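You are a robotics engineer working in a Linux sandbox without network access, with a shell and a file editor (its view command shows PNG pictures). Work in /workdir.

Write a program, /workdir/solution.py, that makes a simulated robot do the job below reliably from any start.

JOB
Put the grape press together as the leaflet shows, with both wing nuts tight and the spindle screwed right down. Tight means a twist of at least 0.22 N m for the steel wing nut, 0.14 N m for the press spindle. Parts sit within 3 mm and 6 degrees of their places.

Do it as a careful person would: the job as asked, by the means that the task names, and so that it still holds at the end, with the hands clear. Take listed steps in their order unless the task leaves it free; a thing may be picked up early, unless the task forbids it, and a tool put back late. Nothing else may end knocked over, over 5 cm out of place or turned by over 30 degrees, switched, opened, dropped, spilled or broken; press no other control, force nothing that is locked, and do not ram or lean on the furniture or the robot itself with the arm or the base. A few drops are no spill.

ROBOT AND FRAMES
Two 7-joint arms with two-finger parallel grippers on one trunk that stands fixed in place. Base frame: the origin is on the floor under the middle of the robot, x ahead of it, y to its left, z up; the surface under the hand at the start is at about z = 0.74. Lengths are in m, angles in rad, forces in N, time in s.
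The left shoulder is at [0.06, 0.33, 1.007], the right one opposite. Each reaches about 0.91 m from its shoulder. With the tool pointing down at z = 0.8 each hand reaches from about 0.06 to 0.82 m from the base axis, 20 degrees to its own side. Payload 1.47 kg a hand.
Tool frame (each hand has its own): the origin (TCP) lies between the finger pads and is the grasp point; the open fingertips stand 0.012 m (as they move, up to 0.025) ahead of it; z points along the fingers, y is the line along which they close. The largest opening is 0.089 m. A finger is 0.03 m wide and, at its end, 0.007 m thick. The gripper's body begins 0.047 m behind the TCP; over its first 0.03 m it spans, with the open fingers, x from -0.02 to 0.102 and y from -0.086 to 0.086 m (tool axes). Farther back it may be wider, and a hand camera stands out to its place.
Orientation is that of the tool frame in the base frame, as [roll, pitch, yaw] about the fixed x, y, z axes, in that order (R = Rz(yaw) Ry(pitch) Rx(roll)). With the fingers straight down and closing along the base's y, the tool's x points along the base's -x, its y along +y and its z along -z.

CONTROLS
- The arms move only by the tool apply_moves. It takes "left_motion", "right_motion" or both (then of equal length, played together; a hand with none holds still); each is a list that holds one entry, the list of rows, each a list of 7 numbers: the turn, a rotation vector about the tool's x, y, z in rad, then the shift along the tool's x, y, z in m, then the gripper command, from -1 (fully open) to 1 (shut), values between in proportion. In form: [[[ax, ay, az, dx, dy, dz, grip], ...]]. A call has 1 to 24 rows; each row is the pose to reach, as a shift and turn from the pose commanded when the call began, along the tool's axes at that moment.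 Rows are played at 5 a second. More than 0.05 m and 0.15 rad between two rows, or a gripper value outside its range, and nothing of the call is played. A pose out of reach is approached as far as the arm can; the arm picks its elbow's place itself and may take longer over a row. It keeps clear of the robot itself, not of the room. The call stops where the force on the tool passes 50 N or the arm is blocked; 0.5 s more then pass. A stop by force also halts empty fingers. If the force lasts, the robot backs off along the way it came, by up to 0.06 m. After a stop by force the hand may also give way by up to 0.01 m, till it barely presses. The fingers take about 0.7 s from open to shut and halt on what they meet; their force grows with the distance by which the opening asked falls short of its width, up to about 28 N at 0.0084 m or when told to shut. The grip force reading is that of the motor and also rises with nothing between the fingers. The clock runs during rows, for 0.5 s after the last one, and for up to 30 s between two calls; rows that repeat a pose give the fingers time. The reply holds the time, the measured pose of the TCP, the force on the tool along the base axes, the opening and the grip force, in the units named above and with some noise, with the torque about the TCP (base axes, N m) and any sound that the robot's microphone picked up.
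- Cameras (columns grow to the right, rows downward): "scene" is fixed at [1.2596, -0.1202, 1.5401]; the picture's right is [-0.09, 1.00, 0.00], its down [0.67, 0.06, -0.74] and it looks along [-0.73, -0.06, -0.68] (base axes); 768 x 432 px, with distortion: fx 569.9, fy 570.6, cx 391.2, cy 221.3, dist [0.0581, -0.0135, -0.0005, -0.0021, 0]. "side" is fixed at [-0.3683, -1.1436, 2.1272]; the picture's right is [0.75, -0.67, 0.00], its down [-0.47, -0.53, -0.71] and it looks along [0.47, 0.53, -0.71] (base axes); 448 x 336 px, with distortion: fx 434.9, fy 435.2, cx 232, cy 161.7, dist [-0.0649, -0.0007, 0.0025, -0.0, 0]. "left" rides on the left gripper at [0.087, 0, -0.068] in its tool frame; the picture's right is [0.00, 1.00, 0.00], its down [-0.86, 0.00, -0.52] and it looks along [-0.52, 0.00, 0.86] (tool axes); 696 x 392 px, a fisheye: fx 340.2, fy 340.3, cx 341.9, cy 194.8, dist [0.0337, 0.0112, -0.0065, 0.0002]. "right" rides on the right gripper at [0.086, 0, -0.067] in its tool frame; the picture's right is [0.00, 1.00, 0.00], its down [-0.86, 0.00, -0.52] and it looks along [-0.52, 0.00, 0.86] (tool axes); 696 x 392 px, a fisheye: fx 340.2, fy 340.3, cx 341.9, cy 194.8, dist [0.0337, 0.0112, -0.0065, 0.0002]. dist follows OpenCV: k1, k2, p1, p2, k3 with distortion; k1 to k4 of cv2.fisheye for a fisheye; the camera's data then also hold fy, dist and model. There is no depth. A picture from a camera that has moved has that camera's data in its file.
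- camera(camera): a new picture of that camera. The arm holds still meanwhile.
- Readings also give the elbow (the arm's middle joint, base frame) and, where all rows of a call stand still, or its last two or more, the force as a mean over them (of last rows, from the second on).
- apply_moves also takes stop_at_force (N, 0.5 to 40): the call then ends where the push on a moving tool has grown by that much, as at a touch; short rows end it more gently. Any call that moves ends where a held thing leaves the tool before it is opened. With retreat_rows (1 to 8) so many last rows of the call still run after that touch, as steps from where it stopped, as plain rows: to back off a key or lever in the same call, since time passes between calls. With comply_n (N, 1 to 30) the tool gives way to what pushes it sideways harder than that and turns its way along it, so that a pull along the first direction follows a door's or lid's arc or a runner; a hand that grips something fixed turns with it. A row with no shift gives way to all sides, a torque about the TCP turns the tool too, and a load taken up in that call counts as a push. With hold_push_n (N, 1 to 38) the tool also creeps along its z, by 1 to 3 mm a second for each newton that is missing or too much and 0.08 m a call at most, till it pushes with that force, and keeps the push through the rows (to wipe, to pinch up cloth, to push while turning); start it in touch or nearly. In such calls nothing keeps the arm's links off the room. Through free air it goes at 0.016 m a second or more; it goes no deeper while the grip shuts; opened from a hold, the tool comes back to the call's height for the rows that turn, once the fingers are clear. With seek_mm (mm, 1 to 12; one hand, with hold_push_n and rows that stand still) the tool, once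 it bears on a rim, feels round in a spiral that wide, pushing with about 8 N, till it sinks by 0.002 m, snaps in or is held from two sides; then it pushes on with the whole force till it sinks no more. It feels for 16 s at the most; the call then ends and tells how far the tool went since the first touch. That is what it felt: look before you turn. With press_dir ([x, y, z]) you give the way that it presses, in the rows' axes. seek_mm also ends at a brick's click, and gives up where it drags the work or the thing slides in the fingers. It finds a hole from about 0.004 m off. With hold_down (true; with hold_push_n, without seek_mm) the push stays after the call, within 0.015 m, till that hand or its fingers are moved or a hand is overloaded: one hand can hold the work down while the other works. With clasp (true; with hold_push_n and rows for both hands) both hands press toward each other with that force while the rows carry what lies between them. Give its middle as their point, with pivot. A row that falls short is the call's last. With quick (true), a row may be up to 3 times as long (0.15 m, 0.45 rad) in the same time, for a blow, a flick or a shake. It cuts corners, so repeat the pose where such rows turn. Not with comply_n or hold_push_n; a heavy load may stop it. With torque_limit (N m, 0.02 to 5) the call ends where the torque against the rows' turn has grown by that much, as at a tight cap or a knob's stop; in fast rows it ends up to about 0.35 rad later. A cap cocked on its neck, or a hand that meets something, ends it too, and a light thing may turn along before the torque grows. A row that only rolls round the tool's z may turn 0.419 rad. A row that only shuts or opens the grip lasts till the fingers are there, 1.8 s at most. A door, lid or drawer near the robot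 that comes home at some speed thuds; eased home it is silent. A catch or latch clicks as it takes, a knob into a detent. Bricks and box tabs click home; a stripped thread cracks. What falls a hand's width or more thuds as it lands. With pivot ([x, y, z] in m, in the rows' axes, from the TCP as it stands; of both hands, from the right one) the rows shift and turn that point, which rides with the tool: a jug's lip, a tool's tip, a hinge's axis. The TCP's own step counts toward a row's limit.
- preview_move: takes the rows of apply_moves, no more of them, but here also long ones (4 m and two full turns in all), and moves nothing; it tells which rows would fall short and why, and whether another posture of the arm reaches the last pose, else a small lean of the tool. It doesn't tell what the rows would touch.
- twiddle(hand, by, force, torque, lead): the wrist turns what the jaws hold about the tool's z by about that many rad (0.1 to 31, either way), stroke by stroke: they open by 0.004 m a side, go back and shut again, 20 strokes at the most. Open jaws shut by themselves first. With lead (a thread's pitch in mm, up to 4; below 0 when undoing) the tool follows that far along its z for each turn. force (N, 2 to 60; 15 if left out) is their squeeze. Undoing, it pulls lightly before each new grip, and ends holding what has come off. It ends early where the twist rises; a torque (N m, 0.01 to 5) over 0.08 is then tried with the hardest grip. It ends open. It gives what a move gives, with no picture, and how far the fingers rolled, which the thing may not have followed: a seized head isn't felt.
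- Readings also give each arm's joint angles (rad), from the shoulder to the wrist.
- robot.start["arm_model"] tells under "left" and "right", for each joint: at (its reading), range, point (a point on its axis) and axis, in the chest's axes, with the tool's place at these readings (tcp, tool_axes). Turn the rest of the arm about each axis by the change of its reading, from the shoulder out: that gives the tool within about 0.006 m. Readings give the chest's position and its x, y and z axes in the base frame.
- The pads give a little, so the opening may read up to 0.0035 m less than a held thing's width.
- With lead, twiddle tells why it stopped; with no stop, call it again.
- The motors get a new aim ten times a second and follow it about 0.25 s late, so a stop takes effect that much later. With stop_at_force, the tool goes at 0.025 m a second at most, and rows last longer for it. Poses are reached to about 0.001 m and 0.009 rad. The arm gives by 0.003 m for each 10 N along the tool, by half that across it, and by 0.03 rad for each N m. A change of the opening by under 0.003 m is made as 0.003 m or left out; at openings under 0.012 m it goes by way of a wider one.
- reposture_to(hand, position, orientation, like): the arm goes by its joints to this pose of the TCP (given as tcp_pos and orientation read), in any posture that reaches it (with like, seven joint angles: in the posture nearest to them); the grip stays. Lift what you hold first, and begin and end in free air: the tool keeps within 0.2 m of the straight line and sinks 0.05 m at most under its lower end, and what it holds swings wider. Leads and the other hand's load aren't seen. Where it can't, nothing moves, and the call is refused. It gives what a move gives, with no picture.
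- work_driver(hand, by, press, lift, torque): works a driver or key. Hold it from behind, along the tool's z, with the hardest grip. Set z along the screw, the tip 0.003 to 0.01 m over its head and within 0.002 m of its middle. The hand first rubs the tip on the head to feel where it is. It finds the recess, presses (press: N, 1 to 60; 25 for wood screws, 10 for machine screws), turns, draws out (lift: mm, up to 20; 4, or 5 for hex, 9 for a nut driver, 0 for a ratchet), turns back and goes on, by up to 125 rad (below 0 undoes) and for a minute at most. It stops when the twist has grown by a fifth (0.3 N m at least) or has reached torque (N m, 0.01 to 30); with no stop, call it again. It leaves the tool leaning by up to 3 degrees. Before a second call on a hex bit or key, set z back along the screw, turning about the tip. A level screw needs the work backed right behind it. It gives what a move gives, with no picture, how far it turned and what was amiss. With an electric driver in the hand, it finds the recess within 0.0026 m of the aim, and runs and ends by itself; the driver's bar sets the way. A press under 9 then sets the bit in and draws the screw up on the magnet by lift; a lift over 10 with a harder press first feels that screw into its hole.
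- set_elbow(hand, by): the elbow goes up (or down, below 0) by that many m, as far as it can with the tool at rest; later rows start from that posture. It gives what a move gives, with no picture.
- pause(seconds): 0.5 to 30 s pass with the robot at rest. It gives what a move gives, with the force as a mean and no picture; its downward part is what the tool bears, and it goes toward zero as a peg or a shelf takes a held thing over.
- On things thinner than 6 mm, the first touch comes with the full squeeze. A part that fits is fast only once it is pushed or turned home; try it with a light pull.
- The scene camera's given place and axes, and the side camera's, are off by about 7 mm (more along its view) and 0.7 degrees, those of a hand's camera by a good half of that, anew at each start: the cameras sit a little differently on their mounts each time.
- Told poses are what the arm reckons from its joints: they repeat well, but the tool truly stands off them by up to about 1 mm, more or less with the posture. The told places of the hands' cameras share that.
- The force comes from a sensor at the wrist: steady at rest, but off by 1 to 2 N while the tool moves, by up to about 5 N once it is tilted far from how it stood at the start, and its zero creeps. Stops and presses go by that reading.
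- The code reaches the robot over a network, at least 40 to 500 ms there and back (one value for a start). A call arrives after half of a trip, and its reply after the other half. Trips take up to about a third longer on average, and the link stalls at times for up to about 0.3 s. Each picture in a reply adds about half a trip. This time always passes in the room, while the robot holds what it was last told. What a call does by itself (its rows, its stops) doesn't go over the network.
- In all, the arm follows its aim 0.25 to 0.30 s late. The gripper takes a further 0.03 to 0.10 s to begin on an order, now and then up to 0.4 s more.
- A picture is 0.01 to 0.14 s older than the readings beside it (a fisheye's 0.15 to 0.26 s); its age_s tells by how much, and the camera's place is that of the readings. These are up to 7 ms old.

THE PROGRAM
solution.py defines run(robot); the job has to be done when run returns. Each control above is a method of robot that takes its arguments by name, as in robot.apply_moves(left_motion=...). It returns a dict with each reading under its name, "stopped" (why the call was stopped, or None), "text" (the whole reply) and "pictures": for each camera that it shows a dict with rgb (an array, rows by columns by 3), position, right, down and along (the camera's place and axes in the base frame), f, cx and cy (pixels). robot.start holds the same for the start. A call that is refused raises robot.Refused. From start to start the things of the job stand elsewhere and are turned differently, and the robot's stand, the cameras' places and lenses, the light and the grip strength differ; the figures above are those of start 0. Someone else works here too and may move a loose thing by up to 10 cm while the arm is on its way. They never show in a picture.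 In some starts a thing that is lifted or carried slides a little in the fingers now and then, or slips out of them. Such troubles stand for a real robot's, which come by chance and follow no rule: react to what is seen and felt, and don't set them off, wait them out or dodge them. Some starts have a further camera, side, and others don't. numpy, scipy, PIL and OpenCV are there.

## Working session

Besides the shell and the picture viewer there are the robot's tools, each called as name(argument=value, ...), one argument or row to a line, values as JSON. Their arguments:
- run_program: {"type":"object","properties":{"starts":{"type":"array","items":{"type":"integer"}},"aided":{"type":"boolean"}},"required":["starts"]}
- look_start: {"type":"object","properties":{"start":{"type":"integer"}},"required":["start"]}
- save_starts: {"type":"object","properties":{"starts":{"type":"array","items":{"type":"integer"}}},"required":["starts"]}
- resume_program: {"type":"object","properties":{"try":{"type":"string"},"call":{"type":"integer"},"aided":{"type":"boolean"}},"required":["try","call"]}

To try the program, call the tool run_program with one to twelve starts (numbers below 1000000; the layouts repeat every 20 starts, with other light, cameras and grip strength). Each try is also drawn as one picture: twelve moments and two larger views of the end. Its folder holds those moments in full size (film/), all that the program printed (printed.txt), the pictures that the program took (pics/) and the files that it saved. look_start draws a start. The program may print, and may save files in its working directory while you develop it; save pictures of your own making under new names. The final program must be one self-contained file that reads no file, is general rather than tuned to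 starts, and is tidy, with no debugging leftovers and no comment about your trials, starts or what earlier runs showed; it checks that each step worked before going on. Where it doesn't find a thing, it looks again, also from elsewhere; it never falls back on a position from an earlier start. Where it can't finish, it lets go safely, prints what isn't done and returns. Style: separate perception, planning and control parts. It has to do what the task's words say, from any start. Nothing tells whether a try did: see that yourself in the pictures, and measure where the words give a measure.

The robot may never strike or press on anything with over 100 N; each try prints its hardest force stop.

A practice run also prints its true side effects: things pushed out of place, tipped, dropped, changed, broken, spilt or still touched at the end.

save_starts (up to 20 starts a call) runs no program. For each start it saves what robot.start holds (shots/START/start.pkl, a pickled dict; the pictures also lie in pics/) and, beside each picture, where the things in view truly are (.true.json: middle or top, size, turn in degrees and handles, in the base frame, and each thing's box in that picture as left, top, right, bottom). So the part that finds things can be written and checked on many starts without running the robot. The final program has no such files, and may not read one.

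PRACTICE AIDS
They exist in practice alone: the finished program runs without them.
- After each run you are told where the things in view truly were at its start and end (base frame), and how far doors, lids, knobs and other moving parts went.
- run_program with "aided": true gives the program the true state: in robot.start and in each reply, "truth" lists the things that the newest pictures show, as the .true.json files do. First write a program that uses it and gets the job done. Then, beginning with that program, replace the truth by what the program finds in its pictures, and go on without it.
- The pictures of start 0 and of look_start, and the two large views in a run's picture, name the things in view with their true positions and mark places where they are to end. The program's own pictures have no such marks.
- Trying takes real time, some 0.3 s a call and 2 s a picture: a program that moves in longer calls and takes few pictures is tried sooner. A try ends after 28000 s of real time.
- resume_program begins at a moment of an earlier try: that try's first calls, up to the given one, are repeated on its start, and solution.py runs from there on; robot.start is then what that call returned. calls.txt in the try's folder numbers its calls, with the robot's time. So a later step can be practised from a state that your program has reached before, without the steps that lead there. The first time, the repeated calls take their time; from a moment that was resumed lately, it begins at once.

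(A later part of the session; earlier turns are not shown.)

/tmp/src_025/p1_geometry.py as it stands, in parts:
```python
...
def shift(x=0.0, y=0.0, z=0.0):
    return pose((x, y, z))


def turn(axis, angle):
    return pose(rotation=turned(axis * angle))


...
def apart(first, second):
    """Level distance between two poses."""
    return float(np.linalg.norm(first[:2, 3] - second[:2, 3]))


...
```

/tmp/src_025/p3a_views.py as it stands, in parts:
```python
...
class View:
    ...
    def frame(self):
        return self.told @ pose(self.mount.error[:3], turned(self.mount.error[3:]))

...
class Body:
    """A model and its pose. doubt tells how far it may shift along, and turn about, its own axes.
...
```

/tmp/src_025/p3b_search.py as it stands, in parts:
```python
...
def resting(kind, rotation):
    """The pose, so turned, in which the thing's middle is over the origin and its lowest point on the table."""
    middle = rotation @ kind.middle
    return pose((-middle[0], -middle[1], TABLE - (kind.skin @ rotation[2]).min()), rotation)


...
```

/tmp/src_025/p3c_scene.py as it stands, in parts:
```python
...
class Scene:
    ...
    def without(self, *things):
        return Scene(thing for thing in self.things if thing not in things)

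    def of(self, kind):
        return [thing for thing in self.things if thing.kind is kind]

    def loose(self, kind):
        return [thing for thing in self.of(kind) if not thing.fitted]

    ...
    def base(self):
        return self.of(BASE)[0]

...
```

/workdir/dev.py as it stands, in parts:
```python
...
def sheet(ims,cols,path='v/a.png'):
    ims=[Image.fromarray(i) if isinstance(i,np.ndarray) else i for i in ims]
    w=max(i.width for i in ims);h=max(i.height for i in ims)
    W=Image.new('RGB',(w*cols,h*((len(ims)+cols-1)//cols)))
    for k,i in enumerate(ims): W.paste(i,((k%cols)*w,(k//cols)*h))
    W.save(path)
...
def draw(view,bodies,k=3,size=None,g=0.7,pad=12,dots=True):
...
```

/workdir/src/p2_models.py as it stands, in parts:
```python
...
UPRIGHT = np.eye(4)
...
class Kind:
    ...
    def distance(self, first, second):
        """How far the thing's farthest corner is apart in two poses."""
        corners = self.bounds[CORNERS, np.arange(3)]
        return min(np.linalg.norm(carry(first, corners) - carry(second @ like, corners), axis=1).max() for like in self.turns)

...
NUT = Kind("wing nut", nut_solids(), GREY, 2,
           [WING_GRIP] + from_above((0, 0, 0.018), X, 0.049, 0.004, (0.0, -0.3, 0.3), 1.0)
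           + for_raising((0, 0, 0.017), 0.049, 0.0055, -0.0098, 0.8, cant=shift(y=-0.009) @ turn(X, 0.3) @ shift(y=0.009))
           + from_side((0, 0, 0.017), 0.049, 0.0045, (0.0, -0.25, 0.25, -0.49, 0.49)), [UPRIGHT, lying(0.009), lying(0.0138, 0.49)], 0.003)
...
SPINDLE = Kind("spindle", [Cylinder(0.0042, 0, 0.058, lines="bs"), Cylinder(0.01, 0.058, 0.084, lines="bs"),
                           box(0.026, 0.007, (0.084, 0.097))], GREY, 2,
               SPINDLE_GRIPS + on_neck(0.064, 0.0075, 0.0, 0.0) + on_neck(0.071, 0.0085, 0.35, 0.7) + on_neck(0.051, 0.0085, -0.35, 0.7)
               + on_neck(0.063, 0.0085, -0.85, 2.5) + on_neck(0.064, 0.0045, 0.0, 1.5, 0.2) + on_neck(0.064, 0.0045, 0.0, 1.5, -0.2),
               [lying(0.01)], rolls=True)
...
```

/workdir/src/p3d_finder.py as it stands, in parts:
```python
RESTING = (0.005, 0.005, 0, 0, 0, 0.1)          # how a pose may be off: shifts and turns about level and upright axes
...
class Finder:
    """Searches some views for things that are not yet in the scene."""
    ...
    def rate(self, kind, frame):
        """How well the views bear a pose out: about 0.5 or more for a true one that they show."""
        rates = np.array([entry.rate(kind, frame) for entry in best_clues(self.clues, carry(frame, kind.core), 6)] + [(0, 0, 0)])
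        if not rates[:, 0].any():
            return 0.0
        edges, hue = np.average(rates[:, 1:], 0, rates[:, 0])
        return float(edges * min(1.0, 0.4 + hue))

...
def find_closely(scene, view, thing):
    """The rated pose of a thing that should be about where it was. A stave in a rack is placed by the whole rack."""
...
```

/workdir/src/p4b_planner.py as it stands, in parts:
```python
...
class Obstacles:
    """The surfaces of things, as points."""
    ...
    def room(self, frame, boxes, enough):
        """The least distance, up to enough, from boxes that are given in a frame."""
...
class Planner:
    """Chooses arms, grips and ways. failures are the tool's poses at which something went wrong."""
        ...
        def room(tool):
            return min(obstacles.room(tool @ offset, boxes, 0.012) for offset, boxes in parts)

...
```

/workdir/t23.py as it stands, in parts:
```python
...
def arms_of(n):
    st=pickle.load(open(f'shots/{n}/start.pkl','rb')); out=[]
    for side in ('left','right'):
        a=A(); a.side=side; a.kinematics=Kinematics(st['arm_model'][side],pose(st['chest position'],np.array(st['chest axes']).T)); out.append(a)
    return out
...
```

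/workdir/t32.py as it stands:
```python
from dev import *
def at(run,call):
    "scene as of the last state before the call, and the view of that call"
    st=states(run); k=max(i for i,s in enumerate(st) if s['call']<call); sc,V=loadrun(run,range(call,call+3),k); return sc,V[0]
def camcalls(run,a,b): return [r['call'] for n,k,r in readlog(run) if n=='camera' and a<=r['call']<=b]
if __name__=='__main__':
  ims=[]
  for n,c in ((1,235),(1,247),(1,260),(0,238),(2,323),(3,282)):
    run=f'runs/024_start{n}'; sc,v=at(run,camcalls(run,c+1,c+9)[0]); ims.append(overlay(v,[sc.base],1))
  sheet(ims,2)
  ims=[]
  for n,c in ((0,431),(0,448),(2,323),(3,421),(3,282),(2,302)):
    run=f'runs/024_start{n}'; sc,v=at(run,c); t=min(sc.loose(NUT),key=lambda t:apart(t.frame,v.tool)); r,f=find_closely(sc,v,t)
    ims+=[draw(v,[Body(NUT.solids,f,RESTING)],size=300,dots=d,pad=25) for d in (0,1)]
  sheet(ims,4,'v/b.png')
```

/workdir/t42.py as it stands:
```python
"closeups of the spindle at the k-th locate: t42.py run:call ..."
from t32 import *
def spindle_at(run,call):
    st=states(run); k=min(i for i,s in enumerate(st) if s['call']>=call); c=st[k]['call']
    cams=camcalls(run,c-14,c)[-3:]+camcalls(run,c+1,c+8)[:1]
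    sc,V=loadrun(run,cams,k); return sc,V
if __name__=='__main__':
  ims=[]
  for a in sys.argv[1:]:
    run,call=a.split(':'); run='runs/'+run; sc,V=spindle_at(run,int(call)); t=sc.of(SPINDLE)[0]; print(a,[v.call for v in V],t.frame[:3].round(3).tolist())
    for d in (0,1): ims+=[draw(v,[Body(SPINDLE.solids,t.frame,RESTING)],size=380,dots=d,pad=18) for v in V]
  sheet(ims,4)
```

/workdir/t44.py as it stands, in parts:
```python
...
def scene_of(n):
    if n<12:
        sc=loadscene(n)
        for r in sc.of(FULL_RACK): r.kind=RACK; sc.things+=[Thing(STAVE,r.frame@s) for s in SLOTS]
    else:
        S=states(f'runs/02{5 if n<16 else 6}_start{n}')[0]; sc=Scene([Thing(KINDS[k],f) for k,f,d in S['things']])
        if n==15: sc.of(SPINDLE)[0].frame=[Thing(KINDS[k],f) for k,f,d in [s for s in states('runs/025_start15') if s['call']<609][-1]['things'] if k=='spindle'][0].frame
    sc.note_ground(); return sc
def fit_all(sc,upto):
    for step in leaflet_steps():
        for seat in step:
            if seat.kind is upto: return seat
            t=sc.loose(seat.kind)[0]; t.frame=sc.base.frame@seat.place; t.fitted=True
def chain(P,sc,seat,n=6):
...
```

```bash
cd /workdir; for s in 17 0 2; do echo == $s; awk '/located spindle/{f=1} f' runs/027_start$s/notes.txt | grep -vE "TROUBLE|apply_moves stopped" | cut -c1-130 | head -60; done; echo == 16;  awk '/take collar/{f=1} f' runs/027_start16/notes.txt | cut -c1-150 | head -50; grep -B2 -A8 "take yoke" runs/027_start2/notes.txt | cut -c1-150 | head -24
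```

```text
== 17
  located spindle 0.37 [ 0.614 -0.571  0.748] up [0.322 0.944 0.066] was [ 0.613 -0.572  0.741] t 292.1
  take spindle right grip 6 cost 8.4 rating 0.50 moved [0. 0. 0.] t 310.2 j3 0.2 call 109
    pinch gap 0.0001 width 0.0201 [-0.04 -0.41  0.7 ]
    in hand 0.78 [1.247 1.148 7.011] [-0.001 -0.125  0.019]
    set down gap 0.0083 [-0.5  0.2 -0.7]
  located spindle 0.44 [ 0.628 -0.44   0.75 ] up [0. 1. 0.] was [ 0.63  -0.442  0.75 ] t 350.9
  take spindle right grip 0 cost 3.0 rating 0.58 moved [-4.343  0.928 -0.   ] t 360.8 j3 0.7 call 126
    pinch gap 0.0144 width 0.0289 [ 1.2 -0.8  0.6]
  located spindle 0.45 [ 0.624 -0.441  0.75 ] up [-0.  1.  0.] was [ 0.624 -0.439  0.75 ] t 385.4
  take spindle right grip 0 cost 5.2 rating 0.54 moved [-8.833 -1.416  0.   ] t 395.9 j3 0.5 call 137
    pinch gap 0.0142 width 0.0289 [ 1.4 -0.9  0.2]
  located spindle 0.43 [ 0.617 -0.442  0.75 ] up [-0.  1. -0.] was [ 0.615 -0.442  0.75 ] t 421.0
  take spindle right grip 3 cost 6.7 rating 0.48 moved [0. 0. 0.] t 438.4 j3 -0.3 call 149
    pinch gap -0.0007 width 0.0197 [ 0.1  -0.13  0.21]
    in hand 0.67 [-0.383  0.154 -0.873] [-0.    -0.001 -0.002]
    set down gap 0.0019 [-0.8 -0.1  2.6]
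  located spindle 0.45 [ 0.73  -0.242  0.747] up [ 0.229 -0.972  0.041] was [ 0.73  -0.242  0.75 ] t 469.1
  take spindle right grip 3 cost 6.8 rating 0.44 moved [-8.227  2.045 -0.   ] t 490.4 j3 -0.3 call 166
    pinch gap -0.0002 width 0.0197 [0.27 0.1  0.46]
    in hand 0.68 [ 2.264 -0.106 -2.537] [-0.    -0.03   0.002]
    set down gap 0.0024 [-1.   0.1  2.9]
  located spindle 0.46 [ 0.73  -0.242  0.75 ] up [-0.  1.  0.] was [ 0.73  -0.242  0.75 ] t 522.5
  take spindle right grip 0 cost 2.4 rating 0.65 moved [-8.279 -0.366  0.   ] t 535.2 j3 0.5 call 182
    pinch gap 0.0148 width 0.0289 [ 1.6 -0.5  1. ]
  located spindle 0.45 [ 0.727 -0.242  0.75 ] up [ 0.235 -0.972  0.012] was [ 0.721 -0.242  0.75 ] t 559.8
  take spindle right grip 4 cost 7.4 rating 0.58 moved [-8.187 -0.045  0.   ] t 572.9 j3 0.3 call 193
    pinch gap 0.0118 width 0.0292 [1.  0.  0.2]
  located spindle 0.45 [ 0.725 -0.242  0.749] up [ 0.222 -0.975  0.029] was [ 0.719 -0.242  0.75 ] t 597.4
  take spindle right grip 3 cost 7.6 rating 0.51 moved [0. 0. 0.] t 616.5 j3 -0.3 call 205
    pinch gap -0.0002 width 0.0201 [ 0.3  -0.04  0.3 ]
    in hand 0.64 [-0.378  0.063  0.663] [ 0.     0.005 -0.001]
    set down gap 0.0030 [1.  1.3 3.2]
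  located spindle 0.45 [0.499 0.271 0.75 ] up [ 0.  1. -0.] was [0.498 0.27  0.75 ] t 662.7
  take spindle right grip 0 cost 2.3 rating 0.50 moved [0. 0. 0.] t 684.3 j3 2.0 call 227
    pinch gap 0.0001 width 0.0197 [ 0.87 -0.3   1.29]
    in hand 0.78 [ 6.318 -0.475  2.229] [-0.     0.056 -0.015]
    base 0.88 [-0.034 -0.944 -0.129]
    lowered gap -0.0002 [-0.7  0.2 -0.2]
    seated? 0.58 [ 0.174  0.356 13.267] [ 0.001 -0.     2.012]
    re-park right [-1.871 -0.873  2.276  1.152 -0.047  1.754 -1.07 ]
    seated? 0.42 [ 0.041 -0.18   9.629] [-0.002 -0.     3.092]
    stroke h 0.0110 w 0.0139 [-0.83  2.14  2.19] [-0.04  0.03 -0.02] j7 1.24 True
    stroke h 0.0107 w 0.0139 [ 0.1  0.3 -0.5] [ 0.03 -0.01 -0.02] j7 1.23 True
    stroke h 0.0095 w 0.0139 [ 0.5  0.1 -0.5] [ 0.05  0.05 -0.02] j7 1.21 True
    stroke h 0.0082 w 0.0139 [0.  0.6 0.1] [-0.01 -0.02 -0.02] j7 1.21 True
    stroke h 0.0070 w 0.0139 [-0.3  0.6 -0.1] [ 0.01 -0.04 -0.02] j7 1.22 True
    stroke h 0.0057 w 0.0139 [ 0.2 -0.1  0.3] [0.01 0.02 0.02] j7 1.22 True
    stroke h 0.0045 w 0.0139 [0.1 0.2 0. ] [0.01 0.05 0.01] j7 1.21 True
    stroke h 0.0032 w 0.0139 [ 0.4 -0.2  0.3] [0.05 0.05 0.  ] j7 1.22 True
    stroke h 0.0020 w 0.0139 [-0.1  0.7  0.2] [-0.05  0.08 -0.16] j7 0.25 False
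      twist -0.16 j7 0.25 w 0.0139
      twist 0.19 j7 0.34 w 0.0139
      twist 0.20 j7 0.37 w 0.0139
      twist 0.21 j7 0.40 w 0.0139
      twist 0.21 j7 0.43 w 0.0139
      twist 0.22 j7 0.46 w 0.0139
      twist 0.22 j7 0.48 w 0.0139
      twist 0.23 j7 0.52 w 0.0139
      twist 0.21 j7 0.55 w 0.0139
      twist 0.76 j7 0.56 w 0.0143
== 0
  located spindle 0.45 [ 0.685 -0.561  0.786] up [ 0.013  0.911 -0.413] was [ 0.686 -0.56   0.786] t 298.4
  take spindle right grip 11 cost 9.8 rating 0.61 moved [0. 0. 0.] t 317.5 j3 -0.0 call 105
    pinch gap 0.0005 width 0.0197 [0.12 0.11 0.34]
    in hand 0.78 [-2.702  0.76  11.596] [-0.     0.114 -0.012]
    set down gap -0.0009 [ 0.1 -0.2 -1.1]
  located spindle 0.47 [ 0.621 -0.577  0.75 ] up [-0.  1. -0.] was [ 0.624 -0.576  0.75 ] t 350.8
  take spindle right grip 0 cost 2.9 rating 0.57 moved [0. 0. 0.] t 361.1 j3 0.5 call 121
    pinch gap -0.0005 width 0.0200 [0.03 0.11 0.22]
    in hand 0.85 [ 0.679  0.072 -1.554] [-0.     0.018  0.002]
    base 0.88 [-0.417 -0.04  -0.181]
    lowered gap 0.0015 [-0.8 -0.5  2.3]
    seated? 0.63 [ 0.352  0.848 12.846] [ 0.006 -0.001  2.487]
    seated? 0.48 [-0.06   0.428  8.93 ] [-0.004 -0.002 -0.001]
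    stroke h 0.0110 w 0.0140 [0.1 2.4 2. ] [0.03 0.01 0.02] j7 1.22 True
    stroke h 0.0107 w 0.0140 [-0.1 -0.3  0.3] [ 0.   -0.07  0.03] j7 1.11 True
    stroke h 0.0094 w 0.0140 [-1.   0.   0.2] [-0.01  0.1  -0.03] j7 1.12 True
    stroke h 0.0082 w 0.0140 [0.2 0.  0.2] [ 0.   -0.03 -0.02] j7 1.11 True
    stroke h 0.0069 w 0.0140 [ 0.4 -0.2 -0.2] [ 0.02  0.   -0.03] j7 1.11 True
    stroke h 0.0057 w 0.0140 [ 0.  -0.2  0.2] [ 0.   -0.04  0.04] j7 1.11 True
    stroke h 0.0044 w 0.0140 [ 0.4 -0.1  0. ] [ 0.01  0.01 -0.01] j7 1.11 True
    stroke h 0.0032 w 0.0140 [0.1 0.1 0.2] [-0.02  0.    0.02] j7 1.11 True
    stroke h 0.0019 w 0.0140 [0.5 0.5 0.3] [ 0.01  0.02 -0.1 ] j7 0.05 False
      twist -0.11 j7 0.05 w 0.0140
      twist 0.14 j7 0.14 w 0.0140
      twist 0.17 j7 0.18 w 0.0140
      twist 0.19 j7 0.21 w 0.0140
      twist 0.20 j7 0.24 w 0.0140
      twist 0.22 j7 0.27 w 0.0140
      twist 0.23 j7 0.30 w 0.0140
    seated? 0.62 [-0.377  0.478 -3.102] [-0.    -0.003  0.057]
== 2
  located spindle 0.48 [ 0.583 -0.51   0.746] up [0.353 0.929 0.108] was [ 0.583 -0.51   0.746] t 328.8
  shove spindle [-0.019 -0.046  0.   ] gap 0.0002
  located spindle 0.45 [ 0.553 -0.549  0.744] up [0.313 0.943 0.115] was [ 0.564 -0.556  0.746] t 370.1
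  take spindle right grip 11 cost 10.1 rating 0.60 moved [0. 0. 0.] t 383.4 j3 -0.1 call 127
    pinch gap -0.0000 width 0.0200 [0.05 0.24 0.  ]
    in hand 0.63 [ 0.322  0.109 -1.385] [ 0.    -0.016 -0.002]
    set down gap 0.0053 [ 0.3  0.6 -0.1]
  located spindle 0.45 [ 0.466 -0.36   0.75 ] up [-0.  1.  0.] was [ 0.47  -0.359  0.75 ] t 424.5
  take spindle left grip 0 cost 3.2 rating 0.61 moved [0. 0. 0.] t 444.2 j3 0.6 call 148
    pinch gap 0.0000 width 0.0196 [-1.    0.87  1.09]
    in hand 0.85 [ 1.06   0.585 -1.09 ] [-0.     0.014  0.018]
    base 0.87 [ 1.969 -0.187 -0.264]
    lowered gap 0.0006 [-1.2  0.8  1. ]
    seated? 0.53 [-0.658  0.539 13.09 ] [-0.009  0.001  2.674]
    seated? 0.43 [ 0.295 -0.182 12.041] [0.006 0.003 0.024]
    stroke h 0.0110 w 0.0140 [-1.  -1.7  0.1] [-0.01  0.07 -0.02] j7 1.21 True
    stroke h 0.0106 w 0.0140 [-2.7  2.   0.6] [0.04 0.13 0.05] j7 1.11 True
    stroke h 0.0094 w 0.0140 [-2.4  1.5  0.5] [0.1  0.18 0.02] j7 1.10 True
    stroke h 0.0082 w 0.0140 [-2.4  1.3  0.5] [0.04 0.16 0.02] j7 1.09 True
    stroke h 0.0069 w 0.0140 [ 0.5  1.  -0.1] [-0.08  0.03 -0.01] j7 1.09 True
    stroke h 0.0057 w 0.0140 [-1.8  1.3  0.7] [-0.04  0.01  0.  ] j7 1.10 True
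    stroke h 0.0044 w 0.0140 [0.2 0.5 0.1] [0.   0.   0.05] j7 1.09 True
    stroke h 0.0032 w 0.0140 [-1.   0.4  0.3] [-0.03 -0.01  0.02] j7 1.09 True
    stroke h 0.0019 w 0.0140 [0.4 0.3 0.7] [ 0.    0.   -0.14] j7 0.04 False
      twist -0.01 j7 0.04 w 0.0140
      twist 0.13 j7 0.13 w 0.0140
      twist 0.23 j7 0.18 w 0.0140
      twist 0.22 j7 0.20 w 0.0140
      twist 0.22 j7 0.24 w 0.0140
      twist 0.23 j7 0.26 w 0.0140
    seated? 0.61 [-0.408  0.817  0.436] [-0.002 -0.002  0.082]
== 16
  take collar right grip 0 cost 0.3 rating 0.71 moved [-0.239  0.224 -0.   ] t 192.8 j3 0.1 call 62
    pinch gap 0.0000 width 0.0216 [-0.1  -0.2   0.47]
    in hand 1.00 [-0.388  0.004 -0.346] [ 0.    -0.008 -0.   ]
    base 0.80 [-0.101 -0.044  0.112]
    lowered gap 0.0015 [-1.  -0.6  2.1]
    seated? 0.72 [-0.333 -0.832 -0.158] [0.001 0.002 0.021]
  take collar right grip 0 cost 0.3 rating 0.71 moved [-0.572  0.425 -0.   ] t 221.0 j3 0.3 call 74
    pinch gap -0.0007 width 0.0216 [-0.22 -0.14  0.11]
  [78] apply_moves stopped in row 1 (right hand): the held thing left the tool; the comma 
TROUBLE the collar slipped out of the fingers call 78
  located collar 0.56 [ 0.617 -0.383  0.751] up [0. 1. 0.] was [ 0.663 -0.397  0.768] t 248.4
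  shove collar [ 0.019 -0.046  0.   ] gap 0.0011
  located collar 0.55 [ 0.627 -0.434  0.751] up [0. 1. 0.] was [ 0.636 -0.429  0.751] t 294.0
  shove collar [-0.031 -0.074  0.   ] gap 0.0001
  located collar 0.51 [ 0.624 -0.514  0.752] up [-0.041  0.998 -0.043] was [ 0.596 -0.508  0.751] t 343.9
  shove collar [-0.01  -0.023  0.   ] gap -0.0002
  located collar 0.51 [ 0.584 -0.531  0.751] up [ 0.  1. -0.] was [ 0.614 -0.537  0.752] t 394.9
  shove collar [-0.01  -0.023  0.   ] gap 0.0001
  located collar 0.49 [ 0.601 -0.571  0.753] up [-0.05   0.995 -0.09 ] was [ 0.574 -0.554  0.751] t 440.9
  shove collar [0.018 0.018 0.   ] gap -0.0004
  located collar 0.55 [ 0.614 -0.558  0.749] up [-0.102  0.993  0.063] was [ 0.618 -0.554  0.753] t 487.3
TROUBLE no grip reaches the collar call 138
  located collar 0.56 [ 0.594 -0.538  0.75 ] up [-0.109  0.993  0.043] was [ 0.614 -0.558  0.749] t 525.5
  shove collar [0.023 0.01  0.   ] gap -0.0002
  located collar 0.56 [ 0.625 -0.525  0.751] up [-0.  1. -0.] was [ 0.617 -0.528  0.75 ] t 577.4
  shove collar [0.074 0.031 0.   ] gap 0.0005
  located collar 0.52 [ 0.703 -0.492  0.751] up [ 0.  1. -0.] was [ 0.699 -0.494  0.751] t 625.0
  shove collar [-0.023 -0.01   0.   ] gap 0.0003
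  located collar 0.52 [ 0.674 -0.504  0.751] up [ 0.  1. -0.] was [ 0.68  -0.501  0.751] t 671.0
  shove collar [-0.01   0.023  0.   ] gap 0.0002
  located collar 0.53 [ 0.663 -0.475  0.751] up [ 0.199  0.979 -0.035] was [ 0.664 -0.481  0.751] t 719.7
  shove collar [0.018 0.018 0.   ] gap 0.0001
  located collar 0.54 [ 0.681 -0.456  0.751] up [ 0.  1. -0.] was [ 0.68  -0.457  0.751] t 772.5
  shove collar [-0.018 -0.018  0.   ] gap -0.0003
  located collar 0.52 [ 0.66  -0.478  0.751] up [-0.  1.  0.] was [ 0.663 -0.474  0.751] t 822.4
  shove collar [-0.023 -0.01   0.   ] gap -0.0006
  located collar 0.55 [ 0.639 -0.485  0.751] up [ 0.  1. -0.] was [ 0.637 -0.487  0.751] t 868.9
  shove collar [-0.018 -0.018  0.   ] gap -0.0005
  located collar 0.54 [ 0.617 -0.509  0.751] up [-0.  1.  0.] was [ 0.622 -0.503  0.751] t 917.5
  shove collar [-0.01  -0.023  0.   ] gap -0.0001
  located collar 0.51 [ 0.605 -0.539  0.75 ] up [0.107 0.992 0.069] was [ 0.607 -0.532  0.751] t 965.0
  shove collar [0.057 0.057 0.   ] gap -0.0002
  located collar 0.54 [ 0.665 -0.478  0.751] up [0. 1. 0.] was [ 0.662 -0.483  0.75 ] t 1014.1
  shove collar [-0.018 -0.018  0.   ] gap -0.0007
  located collar 0.51 [ 0.633 -0.508  0.751] up [-0.  1.  0.] was [ 0.647 -0.496  0.751] t 1061.8
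  shove collar [-0.018 -0.018  0.   ] gap -0.0004
  located collar 0.51 [ 0.613 -0.528  0.751] up [-0.  1.  0.] was [ 0.616 -0.526  0.751] t 1108.0
  shove collar [0.018 0.018 0.   ] gap -0.0008
  located collar 0.54 [ 0.633 -0.507  0.751] up [0. 1. 0.] was [ 0.631 -0.511  0.751] t 1154.0
  shove collar [-0.023  0.01   0.   ] gap -0.0005
    lowered gap 0.0018 [ 0.2  0.  -0.1]
    seated? 0.76 [-0.893 -0.483 -1.448] [-0.001  0.003  0.011]
  take yoke right grip 0 cost 0.8 rating 0.73 moved [0.085 0.481 0.   ] t 251.9 j3 0.4 call 86
    pinch gap -0.0010 width 0.0220 [ 1.4  -0.37  1.03]
TROUBLE the fingers did not get hold of the yoke call 88
  carrier base 0.64 [0.427 0.42  0.   ]
  located yoke 0.64 [ 0.453 -0.185  0.74 ] up [-0. -0.  1.] was [ 0.455 -0.235  0.74 ] t 279.9
  take yoke right grip 0 cost 0.8 rating 0.74 moved [0.245 0.472 0.   ] t 288.3 j3 0.3 call 99
    pinch gap -0.0004 width 0.0340 [ 0.06 -0.02  0.17]
    in hand 0.78 [0.244 0.077 0.502] [0.001 0.03  0.001]
    base 0.83 [-0.381 -0.192 -0.095]
    lowered gap 0.0006 [ 0.4  0.3 -4.8]
    seated? 0.65 [0.725 0.534 1.16 ] [0.002 0.006 0.004]
  located spindle 0.48 [ 0.583 -0.51   0.746] up [0.353 0.929 0.108] was [ 0.583 -0.51   0.746] t 328.8
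  shove spindle [-0.019 -0.046  0.   ] gap 0.0002
  located spindle 0.45 [ 0.553 -0.549  0.744] up [0.313 0.943 0.115] was [ 0.564 -0.556  0.746] t 370.1
```

```bash
cd /workdir; cat > t45.py <<'EOF'
"offline plans from random rests"
from t44 import *
rng=np.random.default_rng(0)
R=lambda *ts: __import__('functools').reduce(np.matmul,ts)[:3,:3]
POSES={'stave':[turn(X,math.pi/2),turn(X,math.pi/2)@turn(Z,math.pi/2),UPRIGHT],'collar':[turn(X,math.pi/2)@turn(Z,.13),turn(X,math.pi)],
 'wing nut':[r for r in NUT.rests]+[turn(X,math.pi)],'spindle':[turn(X,math.pi/2),turn(X,math.pi)],'plate':[UPRIGHT,turn(X,math.pi/2+.58)],'hoop':[UPRIGHT,turn(X,math.pi)],'yoke':[UPRIGHT,turn(X,math.pi/2),turn(X,math.pi)]}
if __name__=='__main__':
 for name in sys.argv[2:] or POSES:
  kind=KINDS[name]
  for i,rest in enumerate(POSES[name]):
    out=[]; t0=time.time()
    for trial in range(int(sys.argv[1])):
        n=int(rng.integers(20)); sc=scene_of(n); seat=fit_all(sc,kind); P=Planner(arms_of(n if os.path.exists(f'shots/{n}') else 0),sc)
        for o in sc.loose(kind)[1:]: sc.things.remove(o)
        t=sc.loose(kind)[0]
        while True:
            p=sc.base.frame[:2,3]+rng.uniform(-1,1,2)*(.2,.35); f=shift(*p)@resting(kind,R(turn(Z,rng.uniform(0,7)),rest))
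            if Obstacles([x for x in sc.things if x is not t]).room(f,kind.bounds[None],.01)>.001 and apart(f,sc.base.frame)>.09: break
        t.frame=f; out.append(chain(P,sc,seat,5))
    print(name,i,'%.0fs'%(time.time()-t0),' | '.join(out),flush=True)
EOF
timeout 560 python3 t45.py 4 stave collar "wing nut" spindle
```

```text
stave 0 18s r16(12)>r12(6)>r2(0) | NONE | r16(12)>r12(6)>r2(0) | NONE
stave 1 16s l20(11)>r14(6)>r2(0) | NONE | r21(12)>r14(7)>r2(0) | l14(7)>r2(0)
stave 2 2s r14(7)>r2(0) | r2(0) | r2(1) | r2(1)
collar 0 269s shover[7. 3.](7)>shover[1. 2.](5)>shover[-2. -1.](7)>NONE | shovel[-1. -2.](4)>NONE | shover[ 3. -7.](4)>shover[ 7. -3.](2)>shover[2. 2.](3)>shover[6. 6.](3)>shovel[-0. -2.](2)>LOOP | shover[ 2. -2.](2)>shover[-1.  2.](2)>shover[ 2. -2.](3)>shover[-2. -2.](2)>shover[0. 2.](2)>LOOP
collar 1 5s r1(1) | r1(1) | l0(0) | r0(0)
wing nut 0 3s l0(2) | l0(4)>r0(0) | r0(0) | l0(0)
wing nut 1 13s l7(9)>r4(5)>r0(0) | r7(10)>r4(6)>r0(0) | l4(6)>r0(0) | l4(8)>l0(1)
wing nut 2 18s l14(12)>r4(5)>r0(0) | l14(10)>r4(5)>r0(0) | shover[-7. -3.](5)>r14(13)>l4(7)>l0(1) | NONE
wing nut 3 9s NONE | NONE | NONE | NONE
spindle 0 13s l2(7)>l0(3) | l3(7)>r0(3) | l0(4) | l2(7)>r0(3)
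spindle 1 15s r9(10)>r0(3) | NONE | NONE | r9(13)>l0(4)
```

```bash
cd /workdir; cat > t46.py <<'EOF'
from t42 import *
ims=[]
for c in (126,137,166,182,193):
    run='runs/027_start17'; sc,v=at(run,c); t=sc.of(SPINDLE)[0]; F=Finder(sc.without(t),[v]); r0=F.rate(SPINDLE,t.frame); r,f=find_closely(sc,v,t)
    print(c,'%.2f %.2f'%(r0,r),1000*(f-t.frame)[:3,3],SPINDLE.distance(f,t.frame))
    ims+=[draw(v,[Body(SPINDLE.solids,t.frame,RESTING),Body(SPINDLE.solids,f,RESTING)],size=300,pad=15)]
    ims+=[draw(v,[Body(SPINDLE.solids,t.frame,RESTING),Body(SPINDLE.solids,f,RESTING)],size=300,pad=15,dots=0)]
sheet(ims[::2]+ims[1::2],5)
EOF
python3 t46.py
```

```text
126 0.53 0.58 [-4.3465  0.9102 -0.    ] 0.008973893817987149
137 0.52 0.54 [-8.8327 -1.4159  0.    ] 0.008960577353236058
166 0.47 0.44 [-8.2274  2.0454 -0.    ] 0.009176956646451141
182 0.50 0.65 [-8.2787 -0.3661  0.    ] 0.008593745265251244
193 0.48 0.58 [-8.1869 -0.0454  0.    ] 0.009467714392299943
```

View /workdir/v/a.png

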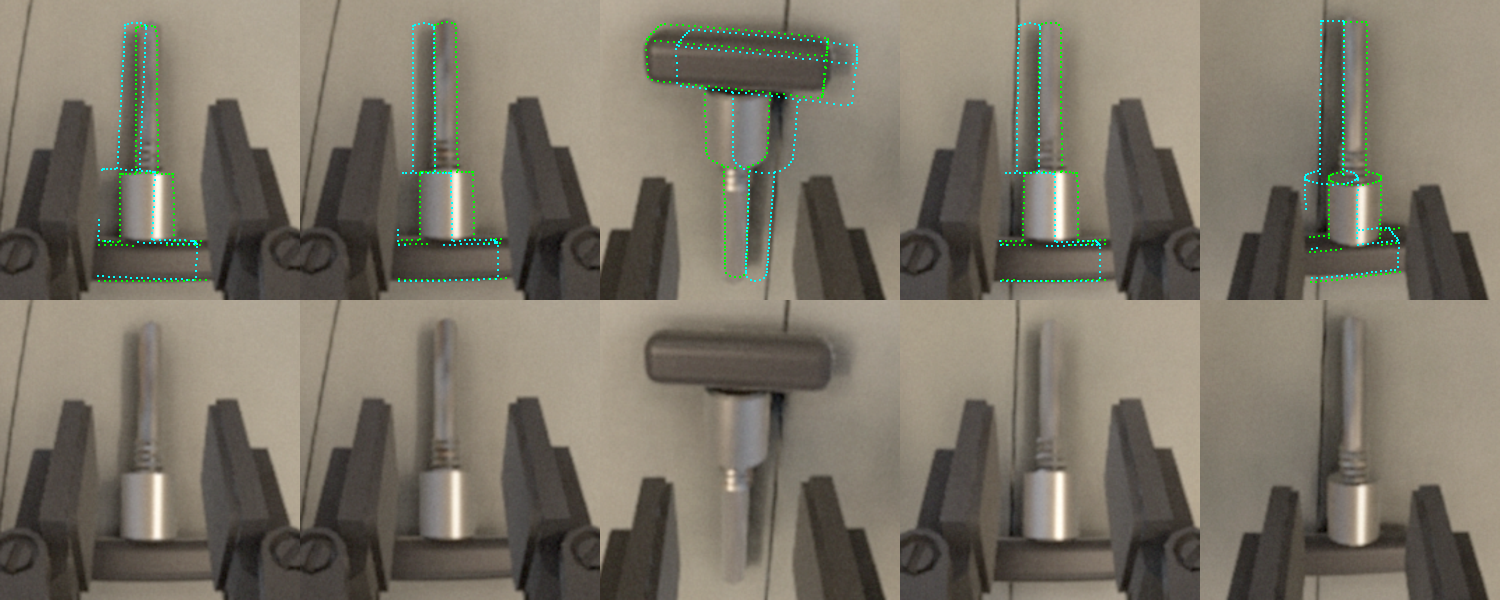

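```bash
cd /workdir && wc -l src/*.py && cat build.py
```

```text
    12 src/p0_head.py
   231 src/p1_geometry.py
   295 src/p2_models.py
   150 src/p3a_views.py
   160 src/p3b_search.py
    91 src/p3c_scene.py
   251 src/p3d_finder.py
    93 src/p4a_kinematics.py
   299 src/p4b_planner.py
    78 src/p5a_arm.py
   269 src/p5b_handling.py
   175 src/p6_job.py
  2104 total
"""build.py: final; build.py dev [run:call] [files...]: dev build"""
import glob,sys,pickle,re
s=''.join(open(f).read() for f in sorted(glob.glob('src/p*.py')))
args=sys.argv[1:]
if args:
    args.pop(0); s+=open('devtail.py').read()
    if args and ':' in args[0]:
        run,call=args.pop(0).split(':'); f=open(glob.glob(f'runs/{run}*/states.pkl')[0],'rb'); st=[]
        while True:
            try: st.append(pickle.load(f))
            except EOFError: break
        print('states at',[x['call'] for x in st]); x=st[-1] if call=='' else [x for x in st if x['call']==int(call)][-1]
        print('resume at call',x['call']); s+='STATE = %r\n'%x
    s+='\n'+''.join(open(f).read() for f in args)
else:
    s=s.replace('restore(job) if STATE else job.survey()','job.survey()')
    s=''.join(l for l in s.splitlines(True) if not re.match(r'\s*(note\(|(if not troubled: )?snapshot\(|robot = Logged)',l))
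open('solution.py','w').write(s); print(len(s.splitlines()),'lines')
```

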